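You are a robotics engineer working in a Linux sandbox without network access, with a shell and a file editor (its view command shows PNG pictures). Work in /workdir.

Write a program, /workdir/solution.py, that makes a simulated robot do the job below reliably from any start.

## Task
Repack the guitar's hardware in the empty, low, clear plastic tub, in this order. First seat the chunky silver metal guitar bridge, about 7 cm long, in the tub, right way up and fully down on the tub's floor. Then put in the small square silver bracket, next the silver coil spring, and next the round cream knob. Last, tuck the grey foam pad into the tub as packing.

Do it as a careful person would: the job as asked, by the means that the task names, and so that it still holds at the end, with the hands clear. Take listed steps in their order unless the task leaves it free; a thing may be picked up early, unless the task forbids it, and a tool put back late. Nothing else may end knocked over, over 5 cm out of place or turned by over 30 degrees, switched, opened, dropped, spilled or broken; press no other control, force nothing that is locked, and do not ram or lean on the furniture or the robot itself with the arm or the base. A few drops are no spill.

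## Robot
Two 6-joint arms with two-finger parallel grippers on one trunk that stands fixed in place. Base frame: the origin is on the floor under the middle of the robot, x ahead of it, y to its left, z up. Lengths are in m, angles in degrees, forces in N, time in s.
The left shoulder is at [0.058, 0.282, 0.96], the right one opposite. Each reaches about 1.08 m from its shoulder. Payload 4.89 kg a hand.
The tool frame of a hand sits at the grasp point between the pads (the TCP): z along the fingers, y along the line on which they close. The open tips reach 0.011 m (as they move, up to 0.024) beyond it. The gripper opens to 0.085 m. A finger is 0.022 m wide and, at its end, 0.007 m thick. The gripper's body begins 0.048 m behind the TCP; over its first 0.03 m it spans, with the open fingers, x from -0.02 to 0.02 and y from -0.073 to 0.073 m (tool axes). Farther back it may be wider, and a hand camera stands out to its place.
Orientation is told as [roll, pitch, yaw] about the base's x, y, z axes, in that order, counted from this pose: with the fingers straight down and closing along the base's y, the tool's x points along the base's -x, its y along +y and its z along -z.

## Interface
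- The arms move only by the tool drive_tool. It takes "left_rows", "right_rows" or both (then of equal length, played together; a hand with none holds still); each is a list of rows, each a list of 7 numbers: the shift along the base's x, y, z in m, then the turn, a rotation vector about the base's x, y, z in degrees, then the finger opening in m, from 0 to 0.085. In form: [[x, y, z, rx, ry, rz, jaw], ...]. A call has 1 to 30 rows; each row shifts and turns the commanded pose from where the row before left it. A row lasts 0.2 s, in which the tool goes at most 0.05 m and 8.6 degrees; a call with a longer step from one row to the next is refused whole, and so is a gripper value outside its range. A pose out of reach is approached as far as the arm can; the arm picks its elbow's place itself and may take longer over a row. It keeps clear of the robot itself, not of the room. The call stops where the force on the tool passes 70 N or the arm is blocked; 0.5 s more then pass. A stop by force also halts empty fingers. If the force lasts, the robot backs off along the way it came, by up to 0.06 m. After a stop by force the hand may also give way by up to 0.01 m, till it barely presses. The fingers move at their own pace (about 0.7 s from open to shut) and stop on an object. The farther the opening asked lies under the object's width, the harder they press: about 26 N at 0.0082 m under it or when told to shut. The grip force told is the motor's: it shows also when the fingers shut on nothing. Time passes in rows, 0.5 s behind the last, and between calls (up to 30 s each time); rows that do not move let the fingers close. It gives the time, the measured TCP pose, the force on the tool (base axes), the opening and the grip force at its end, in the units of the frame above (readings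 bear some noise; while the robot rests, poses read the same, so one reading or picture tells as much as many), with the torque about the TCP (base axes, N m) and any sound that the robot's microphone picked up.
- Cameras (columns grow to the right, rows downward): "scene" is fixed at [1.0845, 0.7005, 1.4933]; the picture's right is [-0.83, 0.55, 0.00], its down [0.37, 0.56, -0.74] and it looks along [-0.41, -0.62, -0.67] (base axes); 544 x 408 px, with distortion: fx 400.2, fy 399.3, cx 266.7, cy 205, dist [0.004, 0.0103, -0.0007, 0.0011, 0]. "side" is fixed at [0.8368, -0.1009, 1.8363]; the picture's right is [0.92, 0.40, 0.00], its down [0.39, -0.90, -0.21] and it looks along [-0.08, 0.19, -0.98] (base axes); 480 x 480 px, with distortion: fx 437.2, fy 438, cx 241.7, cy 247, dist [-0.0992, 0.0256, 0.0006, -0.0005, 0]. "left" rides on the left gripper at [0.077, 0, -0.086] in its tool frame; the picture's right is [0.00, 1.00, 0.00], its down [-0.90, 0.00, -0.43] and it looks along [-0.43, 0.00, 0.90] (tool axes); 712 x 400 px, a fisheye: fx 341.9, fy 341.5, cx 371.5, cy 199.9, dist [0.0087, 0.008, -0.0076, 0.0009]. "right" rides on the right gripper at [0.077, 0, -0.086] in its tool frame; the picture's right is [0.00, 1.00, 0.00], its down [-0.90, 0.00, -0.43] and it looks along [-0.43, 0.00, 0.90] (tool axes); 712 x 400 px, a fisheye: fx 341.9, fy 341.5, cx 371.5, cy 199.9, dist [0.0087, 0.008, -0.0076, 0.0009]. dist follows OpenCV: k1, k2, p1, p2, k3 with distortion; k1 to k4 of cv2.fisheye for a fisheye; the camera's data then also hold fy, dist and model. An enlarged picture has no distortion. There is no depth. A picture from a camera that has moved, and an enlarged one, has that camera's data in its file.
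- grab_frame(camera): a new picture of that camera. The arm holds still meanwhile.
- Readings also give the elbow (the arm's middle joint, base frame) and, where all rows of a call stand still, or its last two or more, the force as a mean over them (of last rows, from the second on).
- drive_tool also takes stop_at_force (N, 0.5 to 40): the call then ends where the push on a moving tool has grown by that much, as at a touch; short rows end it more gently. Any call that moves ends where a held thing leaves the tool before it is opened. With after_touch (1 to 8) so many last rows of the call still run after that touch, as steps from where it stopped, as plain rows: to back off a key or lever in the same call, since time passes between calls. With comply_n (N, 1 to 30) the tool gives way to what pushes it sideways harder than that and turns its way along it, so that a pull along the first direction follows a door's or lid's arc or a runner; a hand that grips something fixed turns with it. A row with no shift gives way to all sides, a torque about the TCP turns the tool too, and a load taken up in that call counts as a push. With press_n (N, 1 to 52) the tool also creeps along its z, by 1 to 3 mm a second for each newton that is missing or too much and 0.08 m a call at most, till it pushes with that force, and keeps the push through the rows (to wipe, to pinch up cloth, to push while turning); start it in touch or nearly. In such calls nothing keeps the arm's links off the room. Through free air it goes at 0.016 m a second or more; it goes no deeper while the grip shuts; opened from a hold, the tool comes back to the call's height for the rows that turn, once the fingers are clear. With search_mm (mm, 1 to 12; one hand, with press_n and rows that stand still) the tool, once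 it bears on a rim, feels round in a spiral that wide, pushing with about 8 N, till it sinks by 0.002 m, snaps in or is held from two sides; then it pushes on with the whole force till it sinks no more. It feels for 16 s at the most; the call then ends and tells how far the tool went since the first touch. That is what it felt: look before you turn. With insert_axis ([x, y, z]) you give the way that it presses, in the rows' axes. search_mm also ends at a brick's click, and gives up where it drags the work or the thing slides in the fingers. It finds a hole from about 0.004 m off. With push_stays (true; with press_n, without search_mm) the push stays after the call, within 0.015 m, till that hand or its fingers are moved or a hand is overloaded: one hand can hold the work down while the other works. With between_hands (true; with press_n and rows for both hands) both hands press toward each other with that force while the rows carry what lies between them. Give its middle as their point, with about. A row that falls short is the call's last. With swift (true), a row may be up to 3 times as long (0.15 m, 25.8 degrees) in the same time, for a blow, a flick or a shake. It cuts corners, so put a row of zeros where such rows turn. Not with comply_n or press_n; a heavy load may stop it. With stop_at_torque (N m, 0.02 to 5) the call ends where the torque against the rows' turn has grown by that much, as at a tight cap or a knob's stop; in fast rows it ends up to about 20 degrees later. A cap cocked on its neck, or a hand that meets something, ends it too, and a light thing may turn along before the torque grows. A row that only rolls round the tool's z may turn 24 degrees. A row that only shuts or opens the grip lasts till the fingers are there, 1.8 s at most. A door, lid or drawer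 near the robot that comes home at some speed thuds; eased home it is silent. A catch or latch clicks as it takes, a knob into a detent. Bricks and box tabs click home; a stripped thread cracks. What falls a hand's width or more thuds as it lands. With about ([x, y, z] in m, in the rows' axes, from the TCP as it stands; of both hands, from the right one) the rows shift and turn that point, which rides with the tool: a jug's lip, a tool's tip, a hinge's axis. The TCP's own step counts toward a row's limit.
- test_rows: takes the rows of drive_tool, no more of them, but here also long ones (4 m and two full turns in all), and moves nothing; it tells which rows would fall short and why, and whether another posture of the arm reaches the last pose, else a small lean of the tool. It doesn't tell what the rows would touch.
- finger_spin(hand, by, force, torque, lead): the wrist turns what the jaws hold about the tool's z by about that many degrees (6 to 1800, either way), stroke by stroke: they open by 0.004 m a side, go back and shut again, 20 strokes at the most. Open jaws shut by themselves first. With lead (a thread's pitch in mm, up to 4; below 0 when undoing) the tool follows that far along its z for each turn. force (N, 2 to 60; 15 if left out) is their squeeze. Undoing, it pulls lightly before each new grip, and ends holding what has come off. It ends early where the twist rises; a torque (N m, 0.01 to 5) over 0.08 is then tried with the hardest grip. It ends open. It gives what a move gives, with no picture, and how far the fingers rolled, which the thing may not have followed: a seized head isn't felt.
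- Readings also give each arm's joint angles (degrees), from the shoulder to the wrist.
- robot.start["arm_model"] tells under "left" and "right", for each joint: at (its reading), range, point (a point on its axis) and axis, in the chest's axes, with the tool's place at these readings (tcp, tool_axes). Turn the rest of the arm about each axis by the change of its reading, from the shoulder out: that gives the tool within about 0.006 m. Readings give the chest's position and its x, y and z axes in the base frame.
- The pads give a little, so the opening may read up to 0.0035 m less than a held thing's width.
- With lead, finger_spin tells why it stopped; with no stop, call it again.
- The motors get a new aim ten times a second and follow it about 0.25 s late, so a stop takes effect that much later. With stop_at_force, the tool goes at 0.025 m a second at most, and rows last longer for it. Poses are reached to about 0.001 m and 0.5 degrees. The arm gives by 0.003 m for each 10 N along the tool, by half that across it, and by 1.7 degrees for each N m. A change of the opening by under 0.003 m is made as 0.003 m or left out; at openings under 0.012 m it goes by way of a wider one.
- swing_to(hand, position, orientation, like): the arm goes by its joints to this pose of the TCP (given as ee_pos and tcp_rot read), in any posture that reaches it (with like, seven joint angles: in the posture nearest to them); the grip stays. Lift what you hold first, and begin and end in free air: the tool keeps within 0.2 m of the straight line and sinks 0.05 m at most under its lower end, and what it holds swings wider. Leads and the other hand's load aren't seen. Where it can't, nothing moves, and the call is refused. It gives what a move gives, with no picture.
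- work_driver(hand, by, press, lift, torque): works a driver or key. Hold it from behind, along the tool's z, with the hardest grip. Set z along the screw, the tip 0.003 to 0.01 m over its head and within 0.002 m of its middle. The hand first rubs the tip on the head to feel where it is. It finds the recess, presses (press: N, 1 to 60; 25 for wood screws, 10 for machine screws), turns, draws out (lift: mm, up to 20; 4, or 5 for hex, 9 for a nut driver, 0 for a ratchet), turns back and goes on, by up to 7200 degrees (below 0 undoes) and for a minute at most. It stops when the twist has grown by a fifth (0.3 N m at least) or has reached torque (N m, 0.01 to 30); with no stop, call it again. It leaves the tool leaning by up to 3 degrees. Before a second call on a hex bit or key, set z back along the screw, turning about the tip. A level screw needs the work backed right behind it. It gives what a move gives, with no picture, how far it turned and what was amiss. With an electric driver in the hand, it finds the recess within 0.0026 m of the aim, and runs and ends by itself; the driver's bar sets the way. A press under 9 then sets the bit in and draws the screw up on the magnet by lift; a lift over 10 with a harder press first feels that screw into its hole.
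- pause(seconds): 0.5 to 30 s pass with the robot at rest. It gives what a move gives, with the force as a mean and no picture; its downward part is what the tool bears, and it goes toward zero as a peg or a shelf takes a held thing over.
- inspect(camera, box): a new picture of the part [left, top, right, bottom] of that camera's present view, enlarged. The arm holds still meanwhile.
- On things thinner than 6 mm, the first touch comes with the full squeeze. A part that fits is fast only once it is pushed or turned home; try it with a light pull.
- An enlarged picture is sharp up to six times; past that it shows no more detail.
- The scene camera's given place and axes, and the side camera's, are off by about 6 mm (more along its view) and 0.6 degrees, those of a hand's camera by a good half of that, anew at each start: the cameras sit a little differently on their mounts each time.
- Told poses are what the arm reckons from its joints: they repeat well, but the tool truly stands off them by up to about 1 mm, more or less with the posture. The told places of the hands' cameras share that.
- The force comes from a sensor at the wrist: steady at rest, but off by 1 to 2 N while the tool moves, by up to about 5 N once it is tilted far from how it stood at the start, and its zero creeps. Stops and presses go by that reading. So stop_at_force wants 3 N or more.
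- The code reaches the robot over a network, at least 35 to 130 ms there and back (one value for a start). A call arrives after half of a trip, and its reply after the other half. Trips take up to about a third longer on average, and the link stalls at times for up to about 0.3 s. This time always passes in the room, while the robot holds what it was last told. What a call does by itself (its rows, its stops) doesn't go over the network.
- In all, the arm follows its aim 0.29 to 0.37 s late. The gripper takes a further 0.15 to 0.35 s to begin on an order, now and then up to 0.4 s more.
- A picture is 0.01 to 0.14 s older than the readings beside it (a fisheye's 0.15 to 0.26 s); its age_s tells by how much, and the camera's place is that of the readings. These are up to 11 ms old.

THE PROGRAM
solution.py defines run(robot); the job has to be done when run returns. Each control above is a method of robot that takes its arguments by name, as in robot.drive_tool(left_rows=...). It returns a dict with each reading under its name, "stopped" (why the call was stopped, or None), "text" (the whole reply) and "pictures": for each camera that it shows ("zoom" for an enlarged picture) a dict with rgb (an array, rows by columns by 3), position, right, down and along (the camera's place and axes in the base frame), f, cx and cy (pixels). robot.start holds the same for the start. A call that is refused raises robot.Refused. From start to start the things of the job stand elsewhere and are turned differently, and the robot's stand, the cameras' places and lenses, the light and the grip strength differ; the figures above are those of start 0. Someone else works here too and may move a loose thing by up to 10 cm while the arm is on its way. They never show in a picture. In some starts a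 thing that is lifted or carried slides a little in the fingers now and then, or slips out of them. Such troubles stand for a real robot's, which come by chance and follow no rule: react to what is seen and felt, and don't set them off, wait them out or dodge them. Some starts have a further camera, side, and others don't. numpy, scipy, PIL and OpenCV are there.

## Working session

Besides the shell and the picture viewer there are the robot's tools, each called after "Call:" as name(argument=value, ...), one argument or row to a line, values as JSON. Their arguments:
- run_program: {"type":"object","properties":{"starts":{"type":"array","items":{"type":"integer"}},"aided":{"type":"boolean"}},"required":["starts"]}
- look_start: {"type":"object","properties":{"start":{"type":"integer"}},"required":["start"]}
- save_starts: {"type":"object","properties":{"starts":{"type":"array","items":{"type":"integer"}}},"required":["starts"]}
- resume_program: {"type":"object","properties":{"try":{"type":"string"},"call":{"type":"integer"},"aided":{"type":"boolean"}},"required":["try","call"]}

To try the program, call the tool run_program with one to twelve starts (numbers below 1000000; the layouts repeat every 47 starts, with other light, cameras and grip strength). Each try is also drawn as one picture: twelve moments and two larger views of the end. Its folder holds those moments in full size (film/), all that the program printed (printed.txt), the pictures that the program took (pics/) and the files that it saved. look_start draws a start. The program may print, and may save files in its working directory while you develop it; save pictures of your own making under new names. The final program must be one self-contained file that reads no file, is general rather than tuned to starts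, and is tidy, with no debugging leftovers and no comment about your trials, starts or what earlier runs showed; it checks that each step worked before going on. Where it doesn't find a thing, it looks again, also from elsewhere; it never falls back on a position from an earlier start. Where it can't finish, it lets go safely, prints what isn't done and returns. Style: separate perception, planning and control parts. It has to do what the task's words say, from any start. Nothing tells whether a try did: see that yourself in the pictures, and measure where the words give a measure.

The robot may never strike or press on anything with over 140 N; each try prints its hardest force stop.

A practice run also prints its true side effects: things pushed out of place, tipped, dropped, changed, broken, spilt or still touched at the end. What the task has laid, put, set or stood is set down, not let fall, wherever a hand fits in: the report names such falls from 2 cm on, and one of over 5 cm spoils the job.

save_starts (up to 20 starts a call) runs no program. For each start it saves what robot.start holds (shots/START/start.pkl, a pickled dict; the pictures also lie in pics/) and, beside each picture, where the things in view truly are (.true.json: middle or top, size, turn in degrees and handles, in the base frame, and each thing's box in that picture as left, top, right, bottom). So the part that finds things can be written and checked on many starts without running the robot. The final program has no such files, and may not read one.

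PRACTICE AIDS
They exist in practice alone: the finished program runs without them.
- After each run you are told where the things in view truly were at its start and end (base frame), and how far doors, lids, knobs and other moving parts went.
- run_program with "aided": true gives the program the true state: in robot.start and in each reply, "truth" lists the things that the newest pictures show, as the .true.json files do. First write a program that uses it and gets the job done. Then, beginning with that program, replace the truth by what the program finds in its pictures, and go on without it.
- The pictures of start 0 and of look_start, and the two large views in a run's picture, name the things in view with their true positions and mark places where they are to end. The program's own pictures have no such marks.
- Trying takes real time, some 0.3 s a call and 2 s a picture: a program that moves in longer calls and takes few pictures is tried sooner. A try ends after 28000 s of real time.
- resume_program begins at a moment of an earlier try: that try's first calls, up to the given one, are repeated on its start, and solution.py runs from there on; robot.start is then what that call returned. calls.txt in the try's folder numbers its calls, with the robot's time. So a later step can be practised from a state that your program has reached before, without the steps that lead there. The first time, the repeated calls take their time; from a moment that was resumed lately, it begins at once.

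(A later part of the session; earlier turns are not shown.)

```bash
cd /workdir; cat src/30_plan.py
```

```text
# ======================================================================================
# Planning
# ======================================================================================

ARM_BASE = np.array([0.06, 0.42, 0.96])  # the left arm's; the right one mirrors it
ARM_OFFSET, WRIST_LINK, HAND_LENGTH = 0.134, 0.1, 0.242
MAX_STRETCH, EASY_STRETCH = 0.810, 0.795  # from the shoulder to the first wrist joint
MAX_ROLL = 160
HOVER = 0.06                             # about how far over a grip or a release the hand pauses to look
CARRY_Z = BENCH_Z + SIZE["tub"][2] + 8 * MM   # what is held stays this high: just over the rim
TRAVEL_Z = BENCH_Z + SIZE["tub"][2] + 18 * MM  # and the empty hand this high
LEANS = np.arange(-45, 46, 5)            # of the tool about its closing line
TURNING_LEAN = 65                        # at which an upturned bridge is taken to be turned over
TUB_LEEWAY = 0.042                       # how far from its place the tub may be left
RELAY_COST, BLOCKED_COST = 14, 40


def wrist_of(hand, tool):
    """The arm's stretch, and the direction of its last link, with the tool at a pose."""
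    axis = tool[..., :3, 2]
    wrist = tool[..., :3, 3] - HAND_LENGTH * axis - ARM_BASE * [1, SIDE[hand], 1]
    radius = np.hypot(wrist[..., 0], wrist[..., 1])
    heading = np.arctan2(wrist[..., 1], wrist[..., 0]) + SIDE[hand] * np.arcsin(ARM_OFFSET / radius)
    across = np.stack([-np.sin(heading), np.cos(heading), 0 * heading], -1)
    link = np.cross(axis, across)
    link /= np.linalg.norm(link, axis=-1, keepdims=True)
    return np.linalg.norm(wrist - WRIST_LINK * link + SIDE[hand] * ARM_OFFSET * across, axis=-1), link


def roll_of(hand, tool):
    """The angle of the arm's last joint."""
    _, link = wrist_of(hand, tool)
    return np.degrees(np.arctan2(-np.sum(tool[..., :3, 1] * link, -1), -np.sum(tool[..., :3, 0] * link, -1)))


def tool_pose(hand, position, axis, roll):
    """The tool's pose from its position, the direction of its fingers and the last joint's angle."""
    tool = shift(*position)
    tool[:3, 2] = axis / np.linalg.norm(axis)
    tool[:3, 0] = -wrist_of(hand, tool)[1]
    tool[:3, 1] = np.cross(tool[:3, 2], tool[:3, 0])
    return tool @ turn("z", -roll)


def reach_cost(hand, tool):
    """Infinite where the arm cannot work at this pose and hover over it."""
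    stretch = np.maximum(wrist_of(hand, tool)[0], wrist_of(hand, shift(z=HOVER) @ tool)[0])
    roll = np.abs(roll_of(hand, tool))
    lean = 180 - tilt_of(tool)
    wrist_is_clear = (lean < 58) | (lean < TURNING_LEAN + 1) & (tool[..., 0, 2] > 0.6)  # low only on the robot's side
    cost = np.maximum(stretch - EASY_STRETCH, 0) / (10 * MM) + roll / 180
    return np.where((stretch < MAX_STRETCH) & (roll < MAX_ROLL) & wrist_is_clear, cost, np.inf)


class Relief:
    """Heights of the known things over a piece of the bench, each grown sideways by a margin."""

    def __init__(self, things, around, radius, margin, cell=MM):
        self.corner, self.cell = np.asarray(around[:2]) - radius, cell
        steps = np.arange(0, 2 * radius, cell)
        grid = np.stack(np.meshgrid(steps, steps, indexing="ij"), -1) + self.corner
        self.heights = np.full(grid.shape[:2], BENCH_Z)
        for thing in things:
            if np.abs(thing.place[:2] - around[:2]).max() < radius + thing.size[0]:
                x, y = np.moveaxis((grid - thing.place[:2]) @ turn("z", yaw_of(thing.pose))[:2, :2], -1, 0)
                self.heights = np.maximum(self.heights, thing.place[2] + self._top(thing, x, y, margin))

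    @staticmethod
    def _top(thing, x, y, margin):
        length, width, top = thing.size
        radius = {"tub": 18 * MM, "knob": width / 2}.get(thing.name, 0)
        if thing.name == "tub":
            up_the_wall = np.maximum(outside_by(x, y, *TUB_INSIDE, TUB_CORNER) + margin, 0) / TUB_TAPER
            top = np.minimum(TUB_FLOOR + up_the_wall, top)
        elif thing.name == "bridge" and not thing.roll:
            top = np.where(y > LIP_Y - LIP_THICKNESS / 2 - margin, top, PLATE_TOP)
        return np.where(outside_by(x, y, length, width, radius) < margin, top, -1.0)

    def lift(self, poses, points):
        """How far each pose must rise for its points to clear everything; below zero, how far it may sink."""
        lifts = np.empty(len(poses))
        for i in range(0, len(poses), 1000):
            world = move_points(poses[i:i + 1000], points)
            cells = np.clip(np.rint((world[..., :2] - self.corner) / self.cell), 0, len(self.heights) - 1).astype(int)
            lifts[i:i + 1000] = (self.heights[cells[..., 0], cells[..., 1]] - world[..., 2]).max(-1)
        return lifts


@dataclass
class Grip:
    """A way to hold a thing."""
    tool: np.ndarray       # the tool's pose in the thing's frame
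    width: float
    side: float            # yaw of the closing line from the thing's y
    tips: float            # height of the lowest finger corner over the thing's underside
    cost: float
    release: float         # the opening that lets go


@dataclass
class Pick:
    hand: str
    thing: Thing
    grip: Grip
    tool: np.ndarray
    opening: float
    cost: float


@dataclass
class Drop:
    """Where the tool lets go, where the thing then comes to rest, and how far it falls."""
    tool: np.ndarray
    rest: np.ndarray
    fall: float
    cost: float


@dataclass
class Transfer:
    pick: Pick
    drop: Drop
    cost: float


def grips_for(thing):
    length, width, height = thing.size
    # Each face pair: closing yaw, width, y of its middle, heights that the pads touch, tip height, cost.
    faces = {
        "bridge": [(side, width, 0, (BLOCK[2], PLATE_TOP), tips, cost) for side in (0, 180) for tips, cost in ((6 * MM, 0), (8.5 * MM, 1))]
        + [(side, length, 0, (BLOCK[2], PLATE_TOP), 5 * MM, 4) for side in (90, 270)]
        + [(side, LIP_THICKNESS, LIP_Y, (PLATE_TOP, height), PLATE_TOP + 0.6 * MM, 12) for side in (0, 180)],
        "bracket": [(0, width, 0, (0, height), 0.6 * MM, 0), (90, length, 0, (0, height), 0.6 * MM, 0.5)],
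        "spring": [(0, width, 0, (3 * MM, 5 * MM), 0.6 * MM, 0), (90, length, 0, (2 * MM, 6 * MM), 0.6 * MM, 3)],
        "knob": [(0, width, 0, (0.6 * height, height), 3 * MM, 0)],
        "pad": [(side, gap, 0, (0, height), height - depth, cost + extra) for side, gap, cost in ((0, width, 0), (90, length, 6))
                for depth, extra in ((17 * MM, 0), (13 * MM, 1))],
    }[thing.name]
    leans = list(LEANS)
    if thing.roll == UPTURNED:
        faces = [(side, length, -3 * MM, (2 * MM, 9 * MM), 1.5 * MM, 0) for side in (90, 270)]
        faces += [(side, BLOCK[1], 2 * MM, (11 * MM, 20 * MM), 11 * MM, 12) for side in (0, 180)]
        leans.append(-TURNING_LEAN)
    elif thing.roll:  # best with the camera on the side of the plate
        faces = [(side, length, 0, (10 * MM, 30 * MM), 10 * MM, 5 * (side * thing.roll < 0)) for side in (90, -90)]
        faces += [(side, PLATE_TOP, np.sign(thing.roll) * 7 * MM, (18 * MM, 28 * MM), 18 * MM, 12) for side in (0, 180)]
    grips = []
    for (side, gap, y, (low, high), tips, cost), lean in product(faces, leans):
        leaning = turn("y", -lean) @ FINGERS_DOWN
        pad = np.array([(x, 0, tip_reach(gap) - s) for x in np.linspace(-11, 11, 45) * MM for s in np.arange(60) * MM / 2])
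        pad = move_points(leaning, pad)
        rise = tips - (6 * MM * np.sin(np.radians(abs(lean))) if thing.name == "bridge" and gap == width else 0) - pad[:, 2].min()
        touching = pad[(pad[:, 2] + rise > low) & (pad[:, 2] + rise < high)]
        cost += abs(lean) / (6 if high - tips < 6 * MM else 10) + max(abs(lean) - 40, 0) / 2
        release = max(gap + (8 if thing.name == "pad" else 5) * MM, 13 * MM)
        near_end = 0.3 * length * np.sign(leaning[0, 2])  # a grip there reaches farther
        for x, extra in [(0, 0)] + [(near_end, 8)] * int(abs(lean) >= 35 and side % 180 == 0 and length > 30 * MM):
            tool = shift(y=y) @ turn("z", side) @ shift(-x - touching[:, 0].mean(), 0, rise) @ leaning
            grips.append(Grip(tool, gap, side, rise + pad[:, 2].min(), cost + extra, release))
    return grips


def plan_picks(thing, others):
    """For each hand and grip, the best way to take the thing from where it lies."""
    spins = {"bridge": [0], "knob": range(0, 360, 15)}.get(thing.name, [0, 180])
    poses = thing.pose @ turn("z", np.array(spins))
    reliefs = [Relief(things, thing.place, 0.16, margin) for things, margin in (([], 0), (others, MM), (others, 6 * MM))]
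    picks = []
    for grip in grips_for(thing):
        tools = poses @ grip.tool
        options = []
        for spare, price in ((14 * MM, 0), (8 * MM, 2)):
            opening = np.clip(grip.width + spare, 14 * MM, WIDE_OPEN)
            grounded, blocked, tight = (relief.lift(tools, gripper_points(opening)) > 0 for relief in reliefs)
            options.append((opening, np.where(grounded, np.inf, price + BLOCKED_COST * blocked + 3 * tight)))
        for hand in SIDE:
            costs = np.array([cost for _, cost in options]) + reach_cost(hand, tools) + grip.cost
            option, spin = np.unravel_index(costs.argmin(), costs.shape)
            if np.isfinite(costs.min()):
                picks.append(Pick(hand, replace(thing, pose=poses[spin]), grip, tools[spin], options[option][0], costs.min()))
    return picks


def seats_in_tub(name, tub, bridge, end):
    """Resting poses in the tub, with their costs.

    The bridge stands in the middle. The bracket and the knob lie on one end of its plate, the spring
    beside it, and the pad on the rest of the plate, where it stays under the rim.
    """
    if name == "bridge":
        frame = tub.pose @ shift(z=TUB_FLOOR)
        rows = [(0, y, 0, half + yaw, abs(yaw) / 8 + abs(y) / 3)
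                for y in (-6, -3, 0, 3, 6) for half in (0, 180) for yaw in range(-24, 25, 6)]
    else:
        frame, plate = bridge.pose, PLATE_TOP / MM
        if name == "bracket":
            rows = [(end * x, y, plate, yaw, (27 - x) / 4 + abs((yaw + 45) % 90 - 45) / 30)
                    for x in (27, 24, 20, 10) for y in (-2, -7) for yaw in range(0, 360, 15)]
        elif name == "spring":
            rows = [(x, y, 0, half + yaw, abs(x) / 20 + abs(yaw) / 15 + (23 - abs(y)) / 2)
                    for x in (-12, 0, 12) for y in (-23, -21, 21, 23) for half in (0, 180) for yaw in (-8, 0, 8)]
            rows += [(x, y, plate, half + yaw, 14 + abs(yaw) / 15 + (9 - y) / 6)
                     for x in (-12, 0, 12) for y in (9, 3, -3) for half in (0, 180) for yaw in (-15, 0, 15)]
        elif name == "knob":
            rows = [(end * x, y, plate, yaw, (31 - x) / 1.2 + abs(y + 2) / 8)
                    for x in (31, 29, 26, 22, 10) for y in (-2, -8) for yaw in range(0, 360, 15)]
        else:
            rows = [(-end * x, y, plate, half + yaw, (12 - x) / 2 + abs(y + 4) / 2 + abs(yaw) / 8)
                    for x in (12, 9, 5, 0) for y in (-7, -4, -1) for half in (0, 180) for yaw in (-16, -8, 0, 8, 16)]
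    x, y, z, yaw, cost = np.array(rows, float).T
    return frame @ shift(x * MM, y * MM, z * MM) @ turn("z", yaw), cost


class Seating:
    """Finds the best way to set a held thing down on one of some seats."""

    def __init__(self, thing, seats, costs, others, tips=(0,)):
        self.thing, self.seats, self.costs, self.tips = thing, seats, costs, np.array(tips)
        around = seats[:, :3, 3].mean(0)
        radius = np.abs(seats[:, :2, 3] - around[:2]).max() + 0.12
        self.tight, self.roomy = (Relief(others, around, radius, margin) for margin in (0.5 * MM, 3 * MM))

    def best(self, hand, grip, limit=np.inf):
        """The cheapest drop with this hand and grip, or None if there is none under the limit."""
        seat, tip = (index.ravel() for index in np.indices((len(self.seats), len(self.tips))))
        middle = shift(z=self.thing.size[2] / 2)
        tipped = middle @ turn("z", grip.side) @ turn("x", self.tips) @ turn("z", -grip.side) @ np.linalg.inv(middle)
        held = self.seats[seat] @ tipped[tip]
        cost = self.costs[seat] + np.abs(self.tips[tip]) / (8 if self.thing.name == "spring" and grip.side == 0 else 3)
        keep = np.flatnonzero(cost + reach_cost(hand, held @ grip.tool) < limit)
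        if not len(keep):
            return None
        seat, held, cost = seat[keep], held[keep], cost[keep]
        own = underside_points(self.thing)
        points = np.vstack([own, move_points(grip.tool, gripper_points(grip.release))])
        fall, roomy_fall = (np.maximum(relief.lift(held, points), 0) for relief in (self.tight, self.roomy))
        tools = shift(z=fall) @ held @ grip.tool
        per_mm = 1.0 if self.thing.name == "bridge" else 0.35
        cost = cost + reach_cost(hand, tools) + (per_mm * fall + 0.25 * (roomy_fall - fall)) / MM
        cost += np.maximum(fall - 16 * MM, 0) / (0.4 * MM)
        i = cost.argmin()
        return Drop(tools[i], self.seats[seat[i]], fall[i], cost[i]) if cost[i] < limit else None


def tub_seating(thing, tub, packed, end):
    seats, costs = seats_in_tub(thing.name, tub, packed.get("bridge"), end)
    return Seating(thing, seats, costs, [tub, *packed.values()], tips=(0, -5, 5, -10, 10, -16, 16, -24, 24))


def best_transfer(picks, seating, limit=np.inf):
    """The cheapest pair of a pick and a drop, or None."""
    best = None
    for pick in sorted(picks, key=lambda pick: pick.cost):
        drop = seating.best(pick.hand, pick.grip, limit - pick.cost) if pick.cost < limit else None
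        if drop:
            limit = pick.cost + drop.cost
            best = Transfer(pick, drop, limit)
    return best


def best_drop_anyhow(thing, seating):
    """The cheapest transfer if the thing could be taken with either hand and any grip."""
    return best_transfer([Pick(hand, thing, grip, grip.tool, 0, grip.cost) for hand in SIDE for grip in grips_for(thing)], seating)


def lifted_to(tool, points, height):
    """The tool moved up or down until the lowest of the points, given in its frame, is at this height."""
    return shift(z=height - move_points(tool, points)[:, 2].min()) @ tool


def within_reach(hand, tool):
    """The pose itself, or else leaned outward until the arm reaches it."""
    position, axis, roll = tool[:3, 3], tool[:3, 2], roll_of(hand, tool)
    outward = np.append(position[:2] - ARM_BASE[:2] * [1, SIDE[hand]], 0)
    for push in np.arange(0, 1.2, 0.03):
        tool = tool_pose(hand, position, axis + push * outward / np.linalg.norm(outward), roll)
        if wrist_of(hand, tool)[0] < MAX_STRETCH + 2 * MM:
            break
    return tool


def plan_route(hand, start, goal, points, height):
    """Poses that lead up, across and down, with the points over a height and the wrist within its range."""
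    rolls = roll_of(hand, start), roll_of(hand, goal)
    offset, rotation = step_between(start, goal)
    count = int(max(np.linalg.norm(offset) / 0.03, abs(rolls[1] - rolls[0]) / 7, np.linalg.norm(rotation) / 7)) + 2
    route = []
    for t in np.linspace(0, 1, count):
        tool = tool_pose(hand, start[:3, 3] + t * offset, (1 - t) * start[:3, 2] + t * goal[:3, 2],
                         (1 - t) * rolls[0] + t * rolls[1])
        for _ in range(2):
            tool = within_reach(hand, max(tool, lifted_to(tool, points, height), key=lambda pose: pose[2, 3]))
        route.append(tool)
    return route + [goal]


def turning_seating(bridge, seats, costs, others):
    """Seats for a toppled bridge: best so far round that it tips onto its block, else lying well for the turning grip."""
    tipped = seats @ rolled(np.clip(bridge.roll / 3, -51, 51)) @ np.linalg.inv(rolled(bridge.roll))
    askew = np.abs(np.degrees(np.arccos(seats[:, 0, 1])) - 25)
    return Seating(bridge, np.vstack([tipped, seats]), np.concatenate([costs, costs + 35 + askew / 3]), others)


def relay_seating(thing, hand, others, bare, toward):
    """Seats on bare bench from which the given hand takes the thing with ease."""
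    x, y = (a.ravel() for a in np.meshgrid(np.arange(0.6, 1.0, 0.015), np.arange(-0.3, 0.3, 0.015)))
    room = bare.room_at(x, y)
    for other in others:
        room = np.minimum(room, np.hypot(x - other.place[0], y - other.place[1]) - other.size[0] * 0.55)
    upright = shift(x, y, BENCH_Z + 0.08) @ FINGERS_DOWN
    strain = sum(np.maximum(wrist_of(h, upright)[0] - EASY_STRETCH, 0) * (2 if h == hand else 1) for h in SIDE)
    cost = strain / (20 * MM) + np.maximum(thing.size[0] / 2 + 0.05 - room, 0) / (4 * MM)
    cost += np.hypot(x - toward[0], y - toward[1]) / 0.1 + np.hypot(x - thing.place[0], y - thing.place[1]) / 0.2
    spots = np.argsort(cost)[:8]
    spot, yaw = (a.ravel() for a in np.meshgrid(spots, np.arange(0, 360, 15)))
    seats = shift(x[spot], y[spot], BENCH_Z) @ turn("z", yaw)
    if thing.roll:
        return turning_seating(thing, seats, cost[spot], others)
    # Lengthwise away from the other arm, it can be gripped with a lean toward that arm.
    base = ARM_BASE * [1, SIDE[hand], 1]
    askew = np.abs(np.sin(np.radians(yaw) - np.arctan2(y[spot] - base[1], x[spot] - base[0])))
    return Seating(thing, seats, cost[spot] + 2 * askew, others)


def pick_cost(thing, others):
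    return min((pick.cost for pick in plan_picks(thing, others)), default=np.inf)


def choose_shove(tub, thing, loose, astray):
    """Toward which wall and how far to draw the tub so that a thing comes free, while the tub stays near its place."""
    def cost(option):
        wall, distance = option
        offset = (tub.pose @ turn("z", 90 * wall))[:3, 0] * distance
        moved = replace(tub, pose=shift(*offset) @ tub.pose)
        bumps = any(np.linalg.norm(other.place - moved.place) < min(np.linalg.norm(other.place - tub.place), 0.055 + other.size[0] / 2)
                    for other in loose)
        too_far = max(np.linalg.norm(astray + offset) - 0.7 * TUB_LEEWAY, 0)
        return pick_cost(thing, [moved, *loose]) + 10 * bumps + (distance + offset[0] + 8 * too_far) / (8 * MM)
    return min(product(range(4), (0.018, 0.028, 0.04, 0.06)), key=cost)


def plan_shove(hand, tub, wall, distance):
    """The two poses between which the shut fingers draw the tub along by the inside of a wall."""
    frame = tub.pose @ turn("z", 90 * wall)
    tools = frame @ shift(z=0.036) @ turn("z", np.array([0, 180])) @ FINGERS_DOWN @ shift(z=-tip_reach(0))
    tool = within_reach(hand, tools[np.abs(roll_of(hand, tools)).argmin()])
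    points = move_points(np.linalg.inv(frame) @ tool, gripper_points(0))
    x, _, z = points[points[:, 2] < tub.size[2]].T
    play = np.min(TUB_INSIDE[wall % 2] / 2 + TUB_TAPER * (z - TUB_FLOOR) - x)
    return tool, within_reach(hand, shift(*frame[:3, 0] * (play + distance)) @ tool)


def plan_tuck(hand, tool, tub, pad):
    """The tool with its shut fingers in the tub, deeper than the pad's top and over everything else."""
    offset = (pad.place - tub.place)[:2]
    x, y = tub.place[:2] + offset * min(1, 8 * MM / max(np.linalg.norm(offset), MM))
    tool = within_reach(hand, tool_pose(hand, (x, y, BENCH_Z + 0.06), np.array([0, 0, -1.0]), roll_of(hand, tool)))
    tips = move_points(tool, [0, 0, tip_reach(0)])
    return within_reach(hand, lifted_to(shift(x - tips[0], y - tips[1]) @ tool, gripper_points(0), BENCH_Z + 0.034))


def lookout(hand, x, y, height):
    """A pose from which the hand's camera sees the bench round a point."""
    return within_reach(hand, tool_pose(hand, (x, y, BENCH_Z + height), np.array([0, 0, -1.0]), 0))
```

```bash
cd /workdir; cat src/40_control.py src/50_job.py
```

```text
# ======================================================================================
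# Control
# ======================================================================================

class Trouble(Exception):
    """A step did not work; the job looks again and tries anew."""


class Hopeless(Exception):
    """The job cannot be finished."""


class Arm:
    """One arm with its gripper."""

    def __init__(self, robot, hand):
        self.robot, self.hand, self.reading = robot, hand, robot.start
        self.opening = WIDE_OPEN
        self.held = self.grip = None
        self.left_behind = None  # what is out of the hand, at its likeliest pose, until it has been looked for

    @property
    def pose(self):
        return tool_in(self.reading, self.hand)

    @property
    def width(self):
        return self.reading[self.hand + "_grip_width"]

    @property
    def in_hand(self):
        return replace(self.held, pose=self.pose @ np.linalg.inv(self.grip.tool))

    @property
    def points(self):
        """The gripper and what it holds, in the tool frame."""
        points = gripper_points(self.width)
        if self.held:
            points = np.vstack([points, move_points(np.linalg.inv(self.grip.tool), underside_points(self.held))])
        return points

    @property
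    def safe_height(self):
        return CARRY_Z if self.held else TRAVEL_Z

    def hover_over(self, tool):
        return within_reach(self.hand, lifted_to(tool, self.points, self.safe_height))

    def _rows(self, start, poses, pace):
        rows = []
        for a, b in zip([start] + poses, poses):
            offset, rotation = step_between(a, b)
            count = int(max(np.linalg.norm(offset) / pace, np.linalg.norm(rotation) / 8)) + 1
            rows += [[*map(float, offset / count), *map(float, rotation / count), self.opening]] * count
        return rows

    def _still(self, count):
        return [[0.0] * 6 + [self.opening]] * count

    def _drive(self, rows, **options):
        """Plays the rows; returns why they were stopped, or None."""
        for i in range(0, len(rows), 30):
            self.reading = self.robot.drive_tool(**{self.hand + "_rows": rows[i:i + 30]}, **options)
            if self.reading["stopped"]:
                return self.reading["stopped"]
        return None

    def move(self, poses, pace=0.04):
        """Goes through the poses and comes to rest at the last."""
        stopped = self._drive(self._rows(self.pose, poses, pace) + self._still(3))
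        if stopped:
            self._drive(self._still(2))
        self.check_hold()
        if stopped or not is_near(self.pose, poses[-1], 5 * MM, 3):
            raise Trouble(f"the {self.hand} hand fell short of its aim ({stopped})")

    def travel(self, goal):
        if not is_near(self.pose, goal, 1.5 * MM, 1):
            self.move(plan_route(self.hand, self.pose, goal, self.points, self.safe_height), 0.03 if self.held else 0.045)

    def rise(self):
        """Straight up, clear of everything."""
        hover = self.hover_over(self.pose)
        if hover[2, 3] > self.pose[2, 3] + 4 * MM:
            self.move([hover], 0.012)

    def lower(self, goal, beyond=0.0, force=4):
        """Feels its way down to the goal, or a little beyond; returns how far over the goal it ends."""
        over = shift(z=self.pose[2, 3] - goal[2, 3]) @ goal
        if not is_near(self.pose, over, 1.2 * MM, 1):
            self.move([over], 0.02)
        near = shift(z=min(5 * MM, over[2, 3] - goal[2, 3])) @ goal
        rows = self._rows(self.pose, [near], 5 * MM) + self._rows(near, [shift(z=-beyond) @ goal], 1.3 * MM)
        if self._drive(rows + self._still(1), stop_at_force=force) and self.held:
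            self._drive(self._still(2))
        self.check_hold()
        return self.pose[2, 3] - goal[2, 3]

    def set_opening(self, opening):
        opening = float(np.clip(opening, 0, WIDE_OPEN))
        if abs(opening - self.opening) > 0.1 * MM:
            self.opening = opening
            self._drive(self._still(3))

    def _feels(self, thing, grip):
        """Whether the closed fingers have the thing between them."""
        if thing.name == "pad":
            return self.reading[self.hand + "_finger_force"] > 0.7
        return self.width > self.opening + min(3 * MM, grip.width / 3)

    def close_on(self, thing, grip):
        """Closes the fingers; returns whether they hold the thing."""
        self.set_opening(0.58 * grip.width if thing.name == "pad" else grip.width - 12 * MM)
        self.held, self.grip = (thing if self._feels(thing, grip) else None), grip
        return self.held is not None

    def check_hold(self):
        if self.held and not self._feels(self.held, self.grip):
            self.left_behind, self.held = self.in_hand, None
            raise Trouble(f"the {self.left_behind.name} slipped out")

    def let_go(self, rest):
        """Opens, rises and makes sure that the fingers are empty; returns whether they are."""
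        thing, self.held = self.held, None
        self.left_behind = replace(thing, pose=rest)
        self.set_opening(max(self.grip.release, self.width + 4 * MM))
        self.rise()
        if self.close_on(thing, replace(self.grip, release=self.grip.release + 6 * MM)):
            self.left_behind = None
        return not self.held

    def press(self, goal, force):
        """Lowers onto something soft; returns how far over the goal it ends, and how hard it then pushes."""
        self._drive(self._still(2))
        before = self.reading[self.hand + "_contact_force"][2]
        short = self.lower(goal, force=force)
        self._drive(self._still(2))
        return short, self.reading[self.hand + "_contact_force"][2] - before

    def draw(self, start, end):
        """Hooks the shut fingers in at one pose and draws them to another."""
        self.set_opening(0)
        self.travel(self.hover_over(start))
        if self.lower(start) > 3 * MM:
            raise Trouble("the fingers met something on their way down")
        self._drive(self._rows(self.pose, [end], 5 * MM) + self._still(1), stop_at_force=10)
        self.move([start])
        self.rise()
        self.set_opening(WIDE_OPEN)

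    def park(self):
        """Back on the robot's own side of the bench, out of the way of the other arm and the cameras."""
        goal = shift(0.5, SIDE[self.hand] * 0.42, BENCH_Z + 0.22) @ FINGERS_DOWN
        if not is_near(self.pose, goal, 0.02, 10):
            self.rise()
            self.travel(goal)


# ======================================================================================
# The job
# ======================================================================================

STEPS_PER_THING = 24


class Job:
    def __init__(self, robot):
        self.robot = robot
        self.eyes = Eyes(robot)
        self.arms = {hand: Arm(robot, hand) for hand in SIDE}
        self.seen = self.eyes.survey()  # the tub and the loose things, where they were last seen
        self.inside = {}                # the packed things, in the tub's frame
        self.end = None                 # the end of the bridge that takes the bracket and the knob
        self.moves = dict.fromkeys(SIZE, 0)  # how often each thing has been moved on the bench
        self.astray = np.zeros(3)            # how far the tub has been drawn or knocked from its place
        self.failed = []                     # tool poses at which a pick came to nothing

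    # ---- Knowing where things are

    @property
    def tub(self):
        return self.seen["tub"]

    @property
    def packed(self):
        return {name: replace(thing, pose=self.tub.pose @ thing.pose) for name, thing in self.inside.items()}

    def others(self, name):
        return [thing for thing in self.seen.values() if thing.score and thing.name != name]

    def neighbours(self, thing):
        return [other for other in self.others(thing.name) if other.name != "tub"]

    def lose_sight_of(self, name):
        self.seen[name] = replace(self.seen[name], score=0)

    def note_packed(self, thing, height):
        self.lose_sight_of(thing.name)
        self.inside[thing.name] = replace(thing, pose=np.linalg.inv(self.tub.pose) @ shift(z=height) @ on_bench(thing).pose)

    def is_by_the_tub(self, thing):
        return thing.name != "tub" and np.linalg.norm(thing.place[:2] - self.locate("tub").place[:2]) < 0.065 + thing.size[0] / 2

    def look_down_on(self, x, y, height):
        """The nearer arm, with its camera over a point of the bench."""
        arm = self.use("left" if y > 0 else "right")
        arm.set_opening(WIDE_OPEN)
        arm.rise()
        arm.travel(lookout(arm.hand, x, y, height))
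        return arm

    def sightings(self, name):
        """Where a thing may lie: at its last known place, then as the fixed cameras and the hands' see it."""
        yield self.seen[name]
        for camera in self.eyes.fixed:
            self.park()
            yield self.eyes.scan(camera, self.seen[name], self.others(name))
        for y in (0.12, 0.42, -0.12, -0.42):
            arm = self.look_down_on(0.82, y, 0.2)
            yield self.eyes.scan(arm.hand, self.seen[name], self.others(name), arm)

    def examine(self, arm, thing):
        """Looks closely for the bridge anywhere near a pose, for other things only outside the tub.

        Notes what it sees, and returns whether the thing is there.
        """
        view = self.look_at_tub(arm) if self.is_by_the_tub(thing) else None
        bridge = view and thing.name == "bridge" and bridge_in_tub(view, thing, self.tub)
        found = bridge or self.eyes.look_closely(arm, thing)[0]
        if bridge and is_seated(bridge):
            self.note_packed(bridge, TUB_FLOOR)
        elif bridge or found and (thing.name == "tub" or not is_in_tub(found.middle, self.tub)):
            self.seen[thing.name] = found
        else:
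            return False
        return True

    def search(self, name):
        """Looks all over the bench, and closely at each likely place; returns whether it found the thing."""
        return any(self.examine(self.look_down_on(*thing.place[:2], 0.09), thing) for thing in self.sightings(name) if thing)

    def locate(self, name):
        if not self.seen[name].score and not self.search(name):
            raise Hopeless(f"the {name} is nowhere to be seen")
        return self.seen[name]

    def look_at_tub(self, arm):
        tub, view = self.eyes.look_closely(arm, self.tub)
        if not tub:
            self.lose_sight_of("tub")
            raise Trouble("the tub is not where it was")
        self.seen["tub"] = tub
        return view

    def account_for(self, arm):
        """Finds out whether what the hand left behind lies in the tub or on the bench."""
        thing, name, tub_was = arm.left_behind, arm.left_behind.name, self.tub.place
        self.seen[name] = replace(thing, score=0)
        fell = thing.place[2] > BENCH_Z + 0.04
        may_be_inside = self.is_by_the_tub(thing) and (fell or is_in_tub(thing.middle, self.tub))
        self.use(arm.hand).set_opening(WIDE_OPEN)
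        found = np.linalg.norm(arm.pose[:3, 3] - thing.place) < 0.15 and self.examine(arm, thing)
        if name == "bridge":
            if fell and may_be_inside:
                self.astray += self.tub.place - tub_was
        elif may_be_inside and not found:
            if self.tuck(arm, thing) if name == "pad" else is_in_tub(thing.middle, self.tub) or not self.search(name):
                self.note_packed(thing, min(thing.place[2] - BENCH_Z, TUB_FLOOR + PLATE_TOP))
        arm.left_behind = None

    # ---- Moving things

    def park(self):
        for arm in self.arms.values():
            arm.park()

    def use(self, hand):
        """This hand's arm, with the other out of its way."""
        for arm in self.arms.values():
            if arm.hand != hand:
                arm.park()
        return self.arms[hand]

    def picks_for(self, thing):
        return [replace(pick, cost=pick.cost + 6 * sum(is_near(pick.tool, tool, 0.012, 18) for tool in self.failed))
                for pick in plan_picks(thing, self.others(thing.name))]

    def take(self, pick):
        arm, name, grip = self.use(pick.hand), pick.thing.name, pick.grip
        arm.set_opening(WIDE_OPEN)
        arm.travel(arm.hover_over(pick.tool))
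        if is_in_tub(pick.thing.middle, self.tub):
            thing = bridge_in_tub(self.look_at_tub(arm), pick.thing, self.tub)
        else:
            thing, _ = self.eyes.look_closely(arm, pick.thing)
        if not thing:
            self.lose_sight_of(name)
            self.failed.append(pick.tool)
            raise Trouble(f"the {name} is not where it was")
        self.seen[name], tool = thing, thing.pose @ grip.tool
        if (thing.size, thing.roll) != (pick.thing.size, pick.thing.roll) or not is_near(tool, pick.tool, 0.015, 12) or \
                wrist_of(arm.hand, tool)[0] > MAX_STRETCH + 4 * MM:
            raise Trouble(f"the {name} lies elsewhere than planned")
        arm.set_opening(pick.opening)
        if grip.tips < MM:  # the tips must end just off the bench, so they feel for it first
            extension = (tip_reach(grip.width) - tip_reach(pick.opening)) * -tool[2, 2]
            short = arm.lower(shift(z=-grip.tips - extension) @ tool, beyond=2.5 * MM)
            if short < 2.5 * MM:
                arm.move([shift(z=extension + 0.5 * MM) @ arm.pose])
        else:
            short = arm.lower(tool)
        self.failed.append(tool)
        if short >= 2.5 * MM:
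            raise Trouble(f"the fingers met something over the {name}")
        self.lose_sight_of(name)
        if not arm.close_on(thing, grip) or name != "pad" and abs(arm.width - grip.width + MM) > 3.5 * MM:
            arm.held, arm.left_behind = None, thing
            arm.set_opening(pick.opening)
            raise Trouble(f"the fingers missed the {name}")
        self.failed.pop()
        arm.rise()
        return arm

    def set_down(self, arm, drop, tolerance):
        """Lowers what is held and lets go, unless it is stopped too high; returns whether it has let go."""
        arm.travel(arm.hover_over(drop.tool))
        heavy = arm.held.name == "bridge"
        if arm.lower(drop.tool, beyond=2.5 * MM if drop.fall < MM else 0, force=8 if heavy else 4) < tolerance:
            return arm.let_go(drop.rest)
        arm.rise()
        return False

    def bench_seating(self, thing, hand):
        return relay_seating(thing, hand, self.others(thing.name), self.eyes.bare_bench(), self.tub.place)

    def relay(self, picks, hand):
        """Moves a thing to where the given hand can take it with a grip that suits the tub."""
        transfer = best_transfer(picks, self.bench_seating(picks[0].thing, hand))
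        if not transfer:
            raise Hopeless("there is no free place on the bench within reach")
        arm = self.take(transfer.pick)
        self.moves[transfer.pick.thing.name] += 1
        self.set_down(arm, transfer.drop, 8 * MM)

    def shove_tub(self, thing):
        """Draws the tub clear of a thing, and no farther from its place than need be."""
        wall, distance = choose_shove(self.tub, thing, self.neighbours(thing), self.astray)
        arm = self.use("left" if self.tub.place[1] > 0 else "right")
        arm.set_opening(WIDE_OPEN)
        arm.travel(arm.hover_over(plan_shove(arm.hand, self.tub, wall, distance)[0]))
        expected = self.tub.place
        self.look_at_tub(arm)
        before = self.tub.place
        if np.linalg.norm(before - expected) < 0.01:
            self.moves["tub"] += 1
            arm.draw(*plan_shove(arm.hand, self.tub, wall, distance))
            self.look_at_tub(arm)
            self.astray += self.tub.place - before

    def make_room(self, thing):
        """Moves the neighbour that is in the fingers' way; returns whether there was one to move."""
        loose = self.neighbours(thing)
        if pick_cost(thing, loose) > BLOCKED_COST:
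            neighbour = min(loose, key=lambda other: np.linalg.norm(other.place - thing.place) - other.size[0] / 2)
            picks = self.picks_for(neighbour) if self.moves[neighbour.name] < 2 else []
            if picks:
                self.relay(picks, picks[0].hand)
            return bool(picks)
        if self.moves["tub"] >= 4 or is_in_tub(thing.middle, self.tub):
            return False
        self.shove_tub(thing)
        return True

    def put_aside(self, arm):
        drop = self.bench_seating(arm.held, arm.hand).best(arm.hand, arm.grip)
        if not drop:
            raise Hopeless("there is no free place on the bench within reach")
        self.set_down(arm, drop, 12 * MM)

    def tub_seating(self, thing):
        if thing.name != "bridge" and not self.end:
            knob = self.seen["knob"]
            transfers = {end: best_drop_anyhow(knob, tub_seating(knob, self.tub, self.packed, end)) for end in (1, -1)}
            self.end = min(transfers, key=lambda end: transfers[end].cost if transfers[end] else np.inf)
        return tub_seating(thing, self.tub, self.packed, self.end)

    def put_in(self, arm, drop):
        limit = drop.cost + RELAY_COST
        for tolerance in (5 * MM, 5 * MM, 10 * MM, 16 * MM, 16 * MM):
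            aim = arm.hover_over(drop.tool)
            arm.travel(aim)
            self.look_at_tub(arm)
            drop = self.tub_seating(arm.held).best(arm.hand, arm.grip, limit)
            if not drop:
                raise Trouble("this grip no longer suits the tub")
            if is_near(aim, arm.hover_over(drop.tool), 0.025, 25) and self.set_down(arm, drop, tolerance):
                return
        raise Trouble(f"the {arm.held.name} does not go down into the tub")

    def tuck(self, arm, pad):
        """Presses the pad down with the shut fingers; returns whether they feel it in the tub."""
        arm.set_opening(0)
        goal = plan_tuck(arm.hand, arm.pose, self.tub, pad)
        arm.travel(shift(z=0.03) @ arm.hover_over(goal))
        short, push = arm.press(goal, 6)
        arm.rise()
        arm.set_opening(WIDE_OPEN)
        if short > 0.018:
            raise Trouble("the pad stands high over the rim")
        return push > 1.2

    def pack(self, name):
        """Puts a thing into the tub, or takes a step toward that."""
        self.locate("tub")
        thing = self.locate(name)
        if name in self.inside:
            return
        picks = self.picks_for(thing)
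        if not picks:
            raise Hopeless(f"the {name} is out of reach")
        if pick_cost(thing, self.others(name)) > BLOCKED_COST and self.make_room(thing):
            return
        if thing.roll:
            return self.relay(picks, picks[0].hand)
        seating = self.tub_seating(thing)
        ideal = best_drop_anyhow(thing, seating)
        if (not ideal or name == ORDER[-1] and np.linalg.norm(self.astray) > TUB_LEEWAY) and self.moves["tub"] < 7:
            return self.shove_tub(thing)
        if not ideal:
            raise Hopeless("the tub is out of reach")
        direct = best_transfer(picks, seating, ideal.cost + RELAY_COST * (1 + self.moves[name]))
        if direct:
            self.put_in(self.take(direct.pick), direct.drop)
        else:
            self.relay(picks, ideal.pick.hand)

    # ---- The whole

    def step(self, name):
        """Clears up after the step before if need be; else goes on with this thing."""
        for arm in self.arms.values():
            arm.rise()
            if arm.held:
                return self.put_aside(arm)
            if arm.left_behind:
                return self.account_for(arm)
        return self.pack(name)

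    def pack_all(self):
        for name in ORDER:
            for _ in range(STEPS_PER_THING):
                try:
                    self.step(name)
                except (Trouble, self.robot.Refused) as trouble:
                    print(f"{name}: {trouble}")
                if name in self.inside:
                    break
            else:
                raise Hopeless(f"the {name} did not go in after many tries")

    def withdraw(self):
        """Sets down whatever is still held, on the bench or else on what lies below, and takes the hands away."""
        for arm in self.arms.values():
            with suppress(Trouble, Hopeless, self.robot.Refused):
                if arm.held:
                    self.put_aside(arm)
            with suppress(Trouble, self.robot.Refused):
                if arm.held:
                    arm.lower(lifted_to(arm.pose, arm.points, BENCH_Z))
                    arm.let_go(arm.in_hand.pose)
            with suppress(Trouble, self.robot.Refused):
                arm.park()


def run(robot):
    job = Job(robot)
    try:
        job.pack_all()
        print("All five things are in the tub.")
    except Hopeless as reason:
        print(f"Stopped, as {reason}. Not packed: {', '.join(name for name in ORDER if name not in job.inside)}.")
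    job.withdraw()
```

```bash
cd /workdir; ls dev; cat dev/build.sh; cat dev/runlog.py dev/vw.py dev/ed.py dev/load.py; cat dev/inject.py; ls runs | tail -30
```

```text
aided_eyes.py
bare.py
build.sh
c2.py
close1.py
close2.py
coarse.py
colour.py
common.py
data.py
e1.py
e2.py
e3.py
ed.py
explore_head.py
fing.py
fing2.py
fing3.py
fing4.py
geo0.py
geo1.py
in1.py
in2.py
in3.py
in4.py
inject.py
load.py
logview.py
meas.py
plantest.py
quiet.py
r2.py
r3.py
r4.py
reach.py
resume.py
runlog.py
scores.py
sheet.py
slips.py
spy.py
sum2.py
survey.py
t1.py
t10.py
t2.py
t3.py
t4.py
t5.py
t6.py
t7.py
t8.py
t9.py
tools_summary.py
topple.py
vw.py
#!/bin/bash
cd /workdir
cat src/10_base.py src/20_see.py src/30_plan.py src/40_control.py src/50_job.py $(for x in "$@"; do echo dev/$x.py; done) > solution.py
python3 -c "import solution" && rm -rf __pycache__ && wc -l solution.py
from vw import *
import functools,sys
class Run:
    def __init__(s,name):
        s.dir=glob.glob(f'/workdir/runs/*{name}')[-1] if not name[0].isdigit() or '_' in name else sorted(glob.glob(f'/workdir/runs/*_start{name}'))[-1]
        s.log=pickle.load(open(s.dir+'/log.pkl','rb')); s.startno=int(s.dir.split('start')[-1])
        files=sorted(f for f in glob.glob(s.dir+'/pics/*.png') if not os.path.basename(f).startswith('000'))
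        s.file=dict(zip([e['n'] for e in s.log if e['name'] in('inspect','grab_frame')],files)); s.by={e['n']:e for e in s.log}
    def pic(s,n):
        f=s.dir+f'/pics/000_{n}.png' if isinstance(n,str) else s.file[n]
        return {**json.load(open(f[:-3]+'json')),'rgb':cv2.imread(f)[...,::-1].copy()}
    def cam(s,n): return n if isinstance(n,str) else s.by[n]['kw']['camera']
    def reading(s,n):
        return next((e['rep'] for e in s.log[::-1] if e['n']<=n and 'left_ee_pos' in e['rep']),None) or s.log[0].get('start')
    @functools.cache
    def mount(s,h):
        st=s.log[0]['rep'] if s.log[0]['n']==0 else start(s.startno)
        return calibrate_mount(s.pic(h),tool_in(st,h),st[h+'_grip_width']) if h in SIDE else np.eye(4)
    def view(s,n):
        c=s.cam(n); v=View.of(s.pic(n),s.mount(c))
        if c in SIDE and not isinstance(n,str):
            r=s.reading(n); hide_gripper(v,tool_in(r,c),r[c+'_grip_width'])
        return v
    def truth(s,n): return {NAMES[t['name']]:t for t in s.by[n]['rep'].get('truth',[]) if t['name'] in NAMES and 'centre' in t}
np.set_printoptions(precision=2,suppress=True,linewidth=170)
if __name__=='__main__':
    R=Run(sys.argv[1]); ns=[int(a) if a.isdigit() else a for a in sys.argv[2:]] or list(R.file)
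    c=2 if len(ns)<=4 else 3 if len(ns)<=6 else 4 if len(ns)<=12 else 6
    sheet([R.pic(n)['rgb'][...,::-1].copy() for n in ns],'/workdir/view/a.png',c,1500//c if c>2 else 620,None,[f'#{n} {R.cam(n)}' for n in ns])
from load import *
from logview import entries,img
from sheet import sheet
class V:
    def __init__(s,p,T=np.eye(4)):
        s.p=p; s.rgb=p['rgb'] if p['rgb'].ndim==3 else cv2.imdecode(p['rgb'],1)
        s.pose=shift(*p['position']); s.pose[:3,:3]=Rotation.from_matrix(np.array([p['right'],p['down'],p['along']]).T).as_matrix()
    def project(s,P):
        p=s.p; q=(P-s.pose[:3,3])@s.pose[:3,:3]; x,y=q[...,0]/q[...,2],q[...,1]/q[...,2]; r2=x*x+y*y
        if p.get('model')=='fisheye':
            r=np.sqrt(r2); t=np.arctan(r); k=p['dist']; g=t*(1+k[0]*t**2+k[1]*t**4+k[2]*t**6+k[3]*t**8)/r; x,y=x*g,y*g
        elif 'dist' in p:
            k=p['dist']; g=1+k[0]*r2+k[1]*r2**2+k[4]*r2**3; x,y=x*g+2*k[2]*x*y+k[3]*(r2+2*x*x),y*g+k[2]*(r2+2*y*y)+2*k[3]*x*y
        return np.stack([p['f']*x+p['cx'],p.get('fy',p['f'])*y+p['cy']],-1)
def toolpose(r,h):
    T=shift(*r[h+'_ee_pos']); T[:3,:3]=Rotation.from_euler('xyz',r[h+'_tcp_rot'],degrees=True).as_matrix(); return T@FINGERS_DOWN
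def overlay(v,P,box=None,k=4,gamma=0.6,col=(0,255,0)):
    im=(255*(v.rgb[...,::-1]/255.)**gamma).astype(np.uint8); u=v.project(P)
    if box is None: box=[int(max(u[:,0].min()-15,0)),int(max(u[:,1].min()-15,0)),int(u[:,0].max()+15),int(u[:,1].max()+15)]
    im=cv2.resize(im[box[1]:box[3],box[0]:box[2]],None,fx=k,fy=k,interpolation=cv2.INTER_CUBIC)
    for a in (u-box[:2]+.5)*k-.5: cv2.circle(im,(int(a[0]*16),int(a[1]*16)),12,col,-1,cv2.LINE_AA,4)
    return im
def draw(v,o,T,k=2,pad=20,gamma=0.7,reach=1.5,box=None):
    u,n=o.trace(v,T); off,cl=o.probe(v,T,reach); H,W=v.rgb.shape[:2]
    if box is None: box=[int(np.clip(a,0,m)) for a,m in zip((u[:,0].min()-pad,u[:,1].min()-pad,u[:,0].max()+pad,u[:,1].max()+pad),(W-2,H-2,W,H))]
    im=(255*(v.rgb[...,::-1]/255.)**gamma*(0.6+0.4*v.clear[...,None])).astype(np.uint8)[box[1]:max(box[3],box[1]+2),box[0]:max(box[2],box[0]+2)]
    if k>20: k=k/max(im.shape[:2])
    im=cv2.resize(im,None,fx=k,fy=k,interpolation=cv2.INTER_CUBIC)
    for a,f,c in zip((u-box[:2]+.5)*k-.5,off,cl): cv2.circle(im,(int(a[0]*16),int(a[1]*16)),12,(0,255,0) if c>.5 and abs(f)<reach else (0,0,255),-1,cv2.LINE_AA,4)
    return im
def sub(f,a,b):
    f={'B':'src/10_base.py','S':'src/20_see.py','P':'src/30_plan.py','C':'src/40_control.py','J':'src/50_job.py'}.get(f,f)
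    f='/workdir/'+f; s=open(f).read(); assert s.count(a)==1,(f,a,s.count(a)); open(f,'w').write(s.replace(a,b))
import glob
from common import *
src=''.join(open(f).read() for f in sorted(glob.glob('/workdir/src/[0-9]*.py')))
exec(compile(src,'solution','exec'),globals())
def true_thing(name,t):
    if name=='pad':
        cs=np.array(t['corners']); e=[cs[1]-cs[0],cs[2]-cs[1]]; e=max(e,key=np.linalg.norm); yaw=np.degrees(np.arctan2(e[1],e[0]))
    else: yaw=t['yaw']
    return Thing(name,shift(t['centre'][0],t['centre'][1],0.8)@turn('z',yaw),SIZE[name])
def true_things(s):
    return {k:true_thing(k,t) for k,t in truth(s).items() if k in SIZE}


_INJECT = dict(bridge=1, bracket=1, spring=1, knob=2, pad=1)
_rng = np.random.default_rng()
_put_in = Job.put_in
def _put_in_dropping(self, arm, drop):
    name = arm.held.name
    if _INJECT.get(name, 0) > 0:
        _INJECT[name] -= 1
        route = plan_route(arm.hand, arm.pose, arm.hover_over(drop.tool), arm.points, arm.safe_height)
        rows = arm._rows(arm.pose, route, 0.03)
        ends = arm.pose[:3, 3] + np.cumsum(np.array(rows)[:, :3], 0) + (arm.in_hand.middle - arm.pose[:3, 3])
        want = _rng.uniform(0.02, 0.075) if name == "bridge" else _rng.uniform(0.03, 0.13)
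        k = int(np.argmin(np.abs(np.linalg.norm(ends[:, :2] - self.tub.place[:2], axis=1) - want)))
        print(f"INJECT {name} at {want:.3f} row {k}/{len(rows)}")
        rows = [r if i < k else r[:6] + [min(arm.grip.width + 0.008, 0.085)] for i, r in enumerate(rows[:k + 5])]
        rows += [[0.0] * 6 + rows[-1][6:]] * 3
        for i in range(0, len(rows), 30): arm._drive(rows[i:i + 30])
        arm._drive(arm._still(3))
        for cam in ('scene',):
            v = self.eyes.enlarged(cam, self.tub.middle, 0.14)
        t = _Spy.me.T; print("LANDED", name, t[name], 'TUB', t['tub']['centre'], t['tub'].get('size'))
        arm.check_hold()
    return _put_in(self, arm, drop)
Job.put_in = _put_in_dropping
STEPS_PER_THING = 30
012_start59
012_start60
012_start62
012_start63
012_start64
012_start65
012_start66
012_start67
012_start68
013_start69
013_start70
013_start71
013_start72
013_start73
013_start75
013_start77
013_start78
014_start100
014_start101
014_start102
015_start69
016_start69
017_start79
017_start80
017_start81
017_start82
017_start83
017_start84
017_start85
017_start86
```

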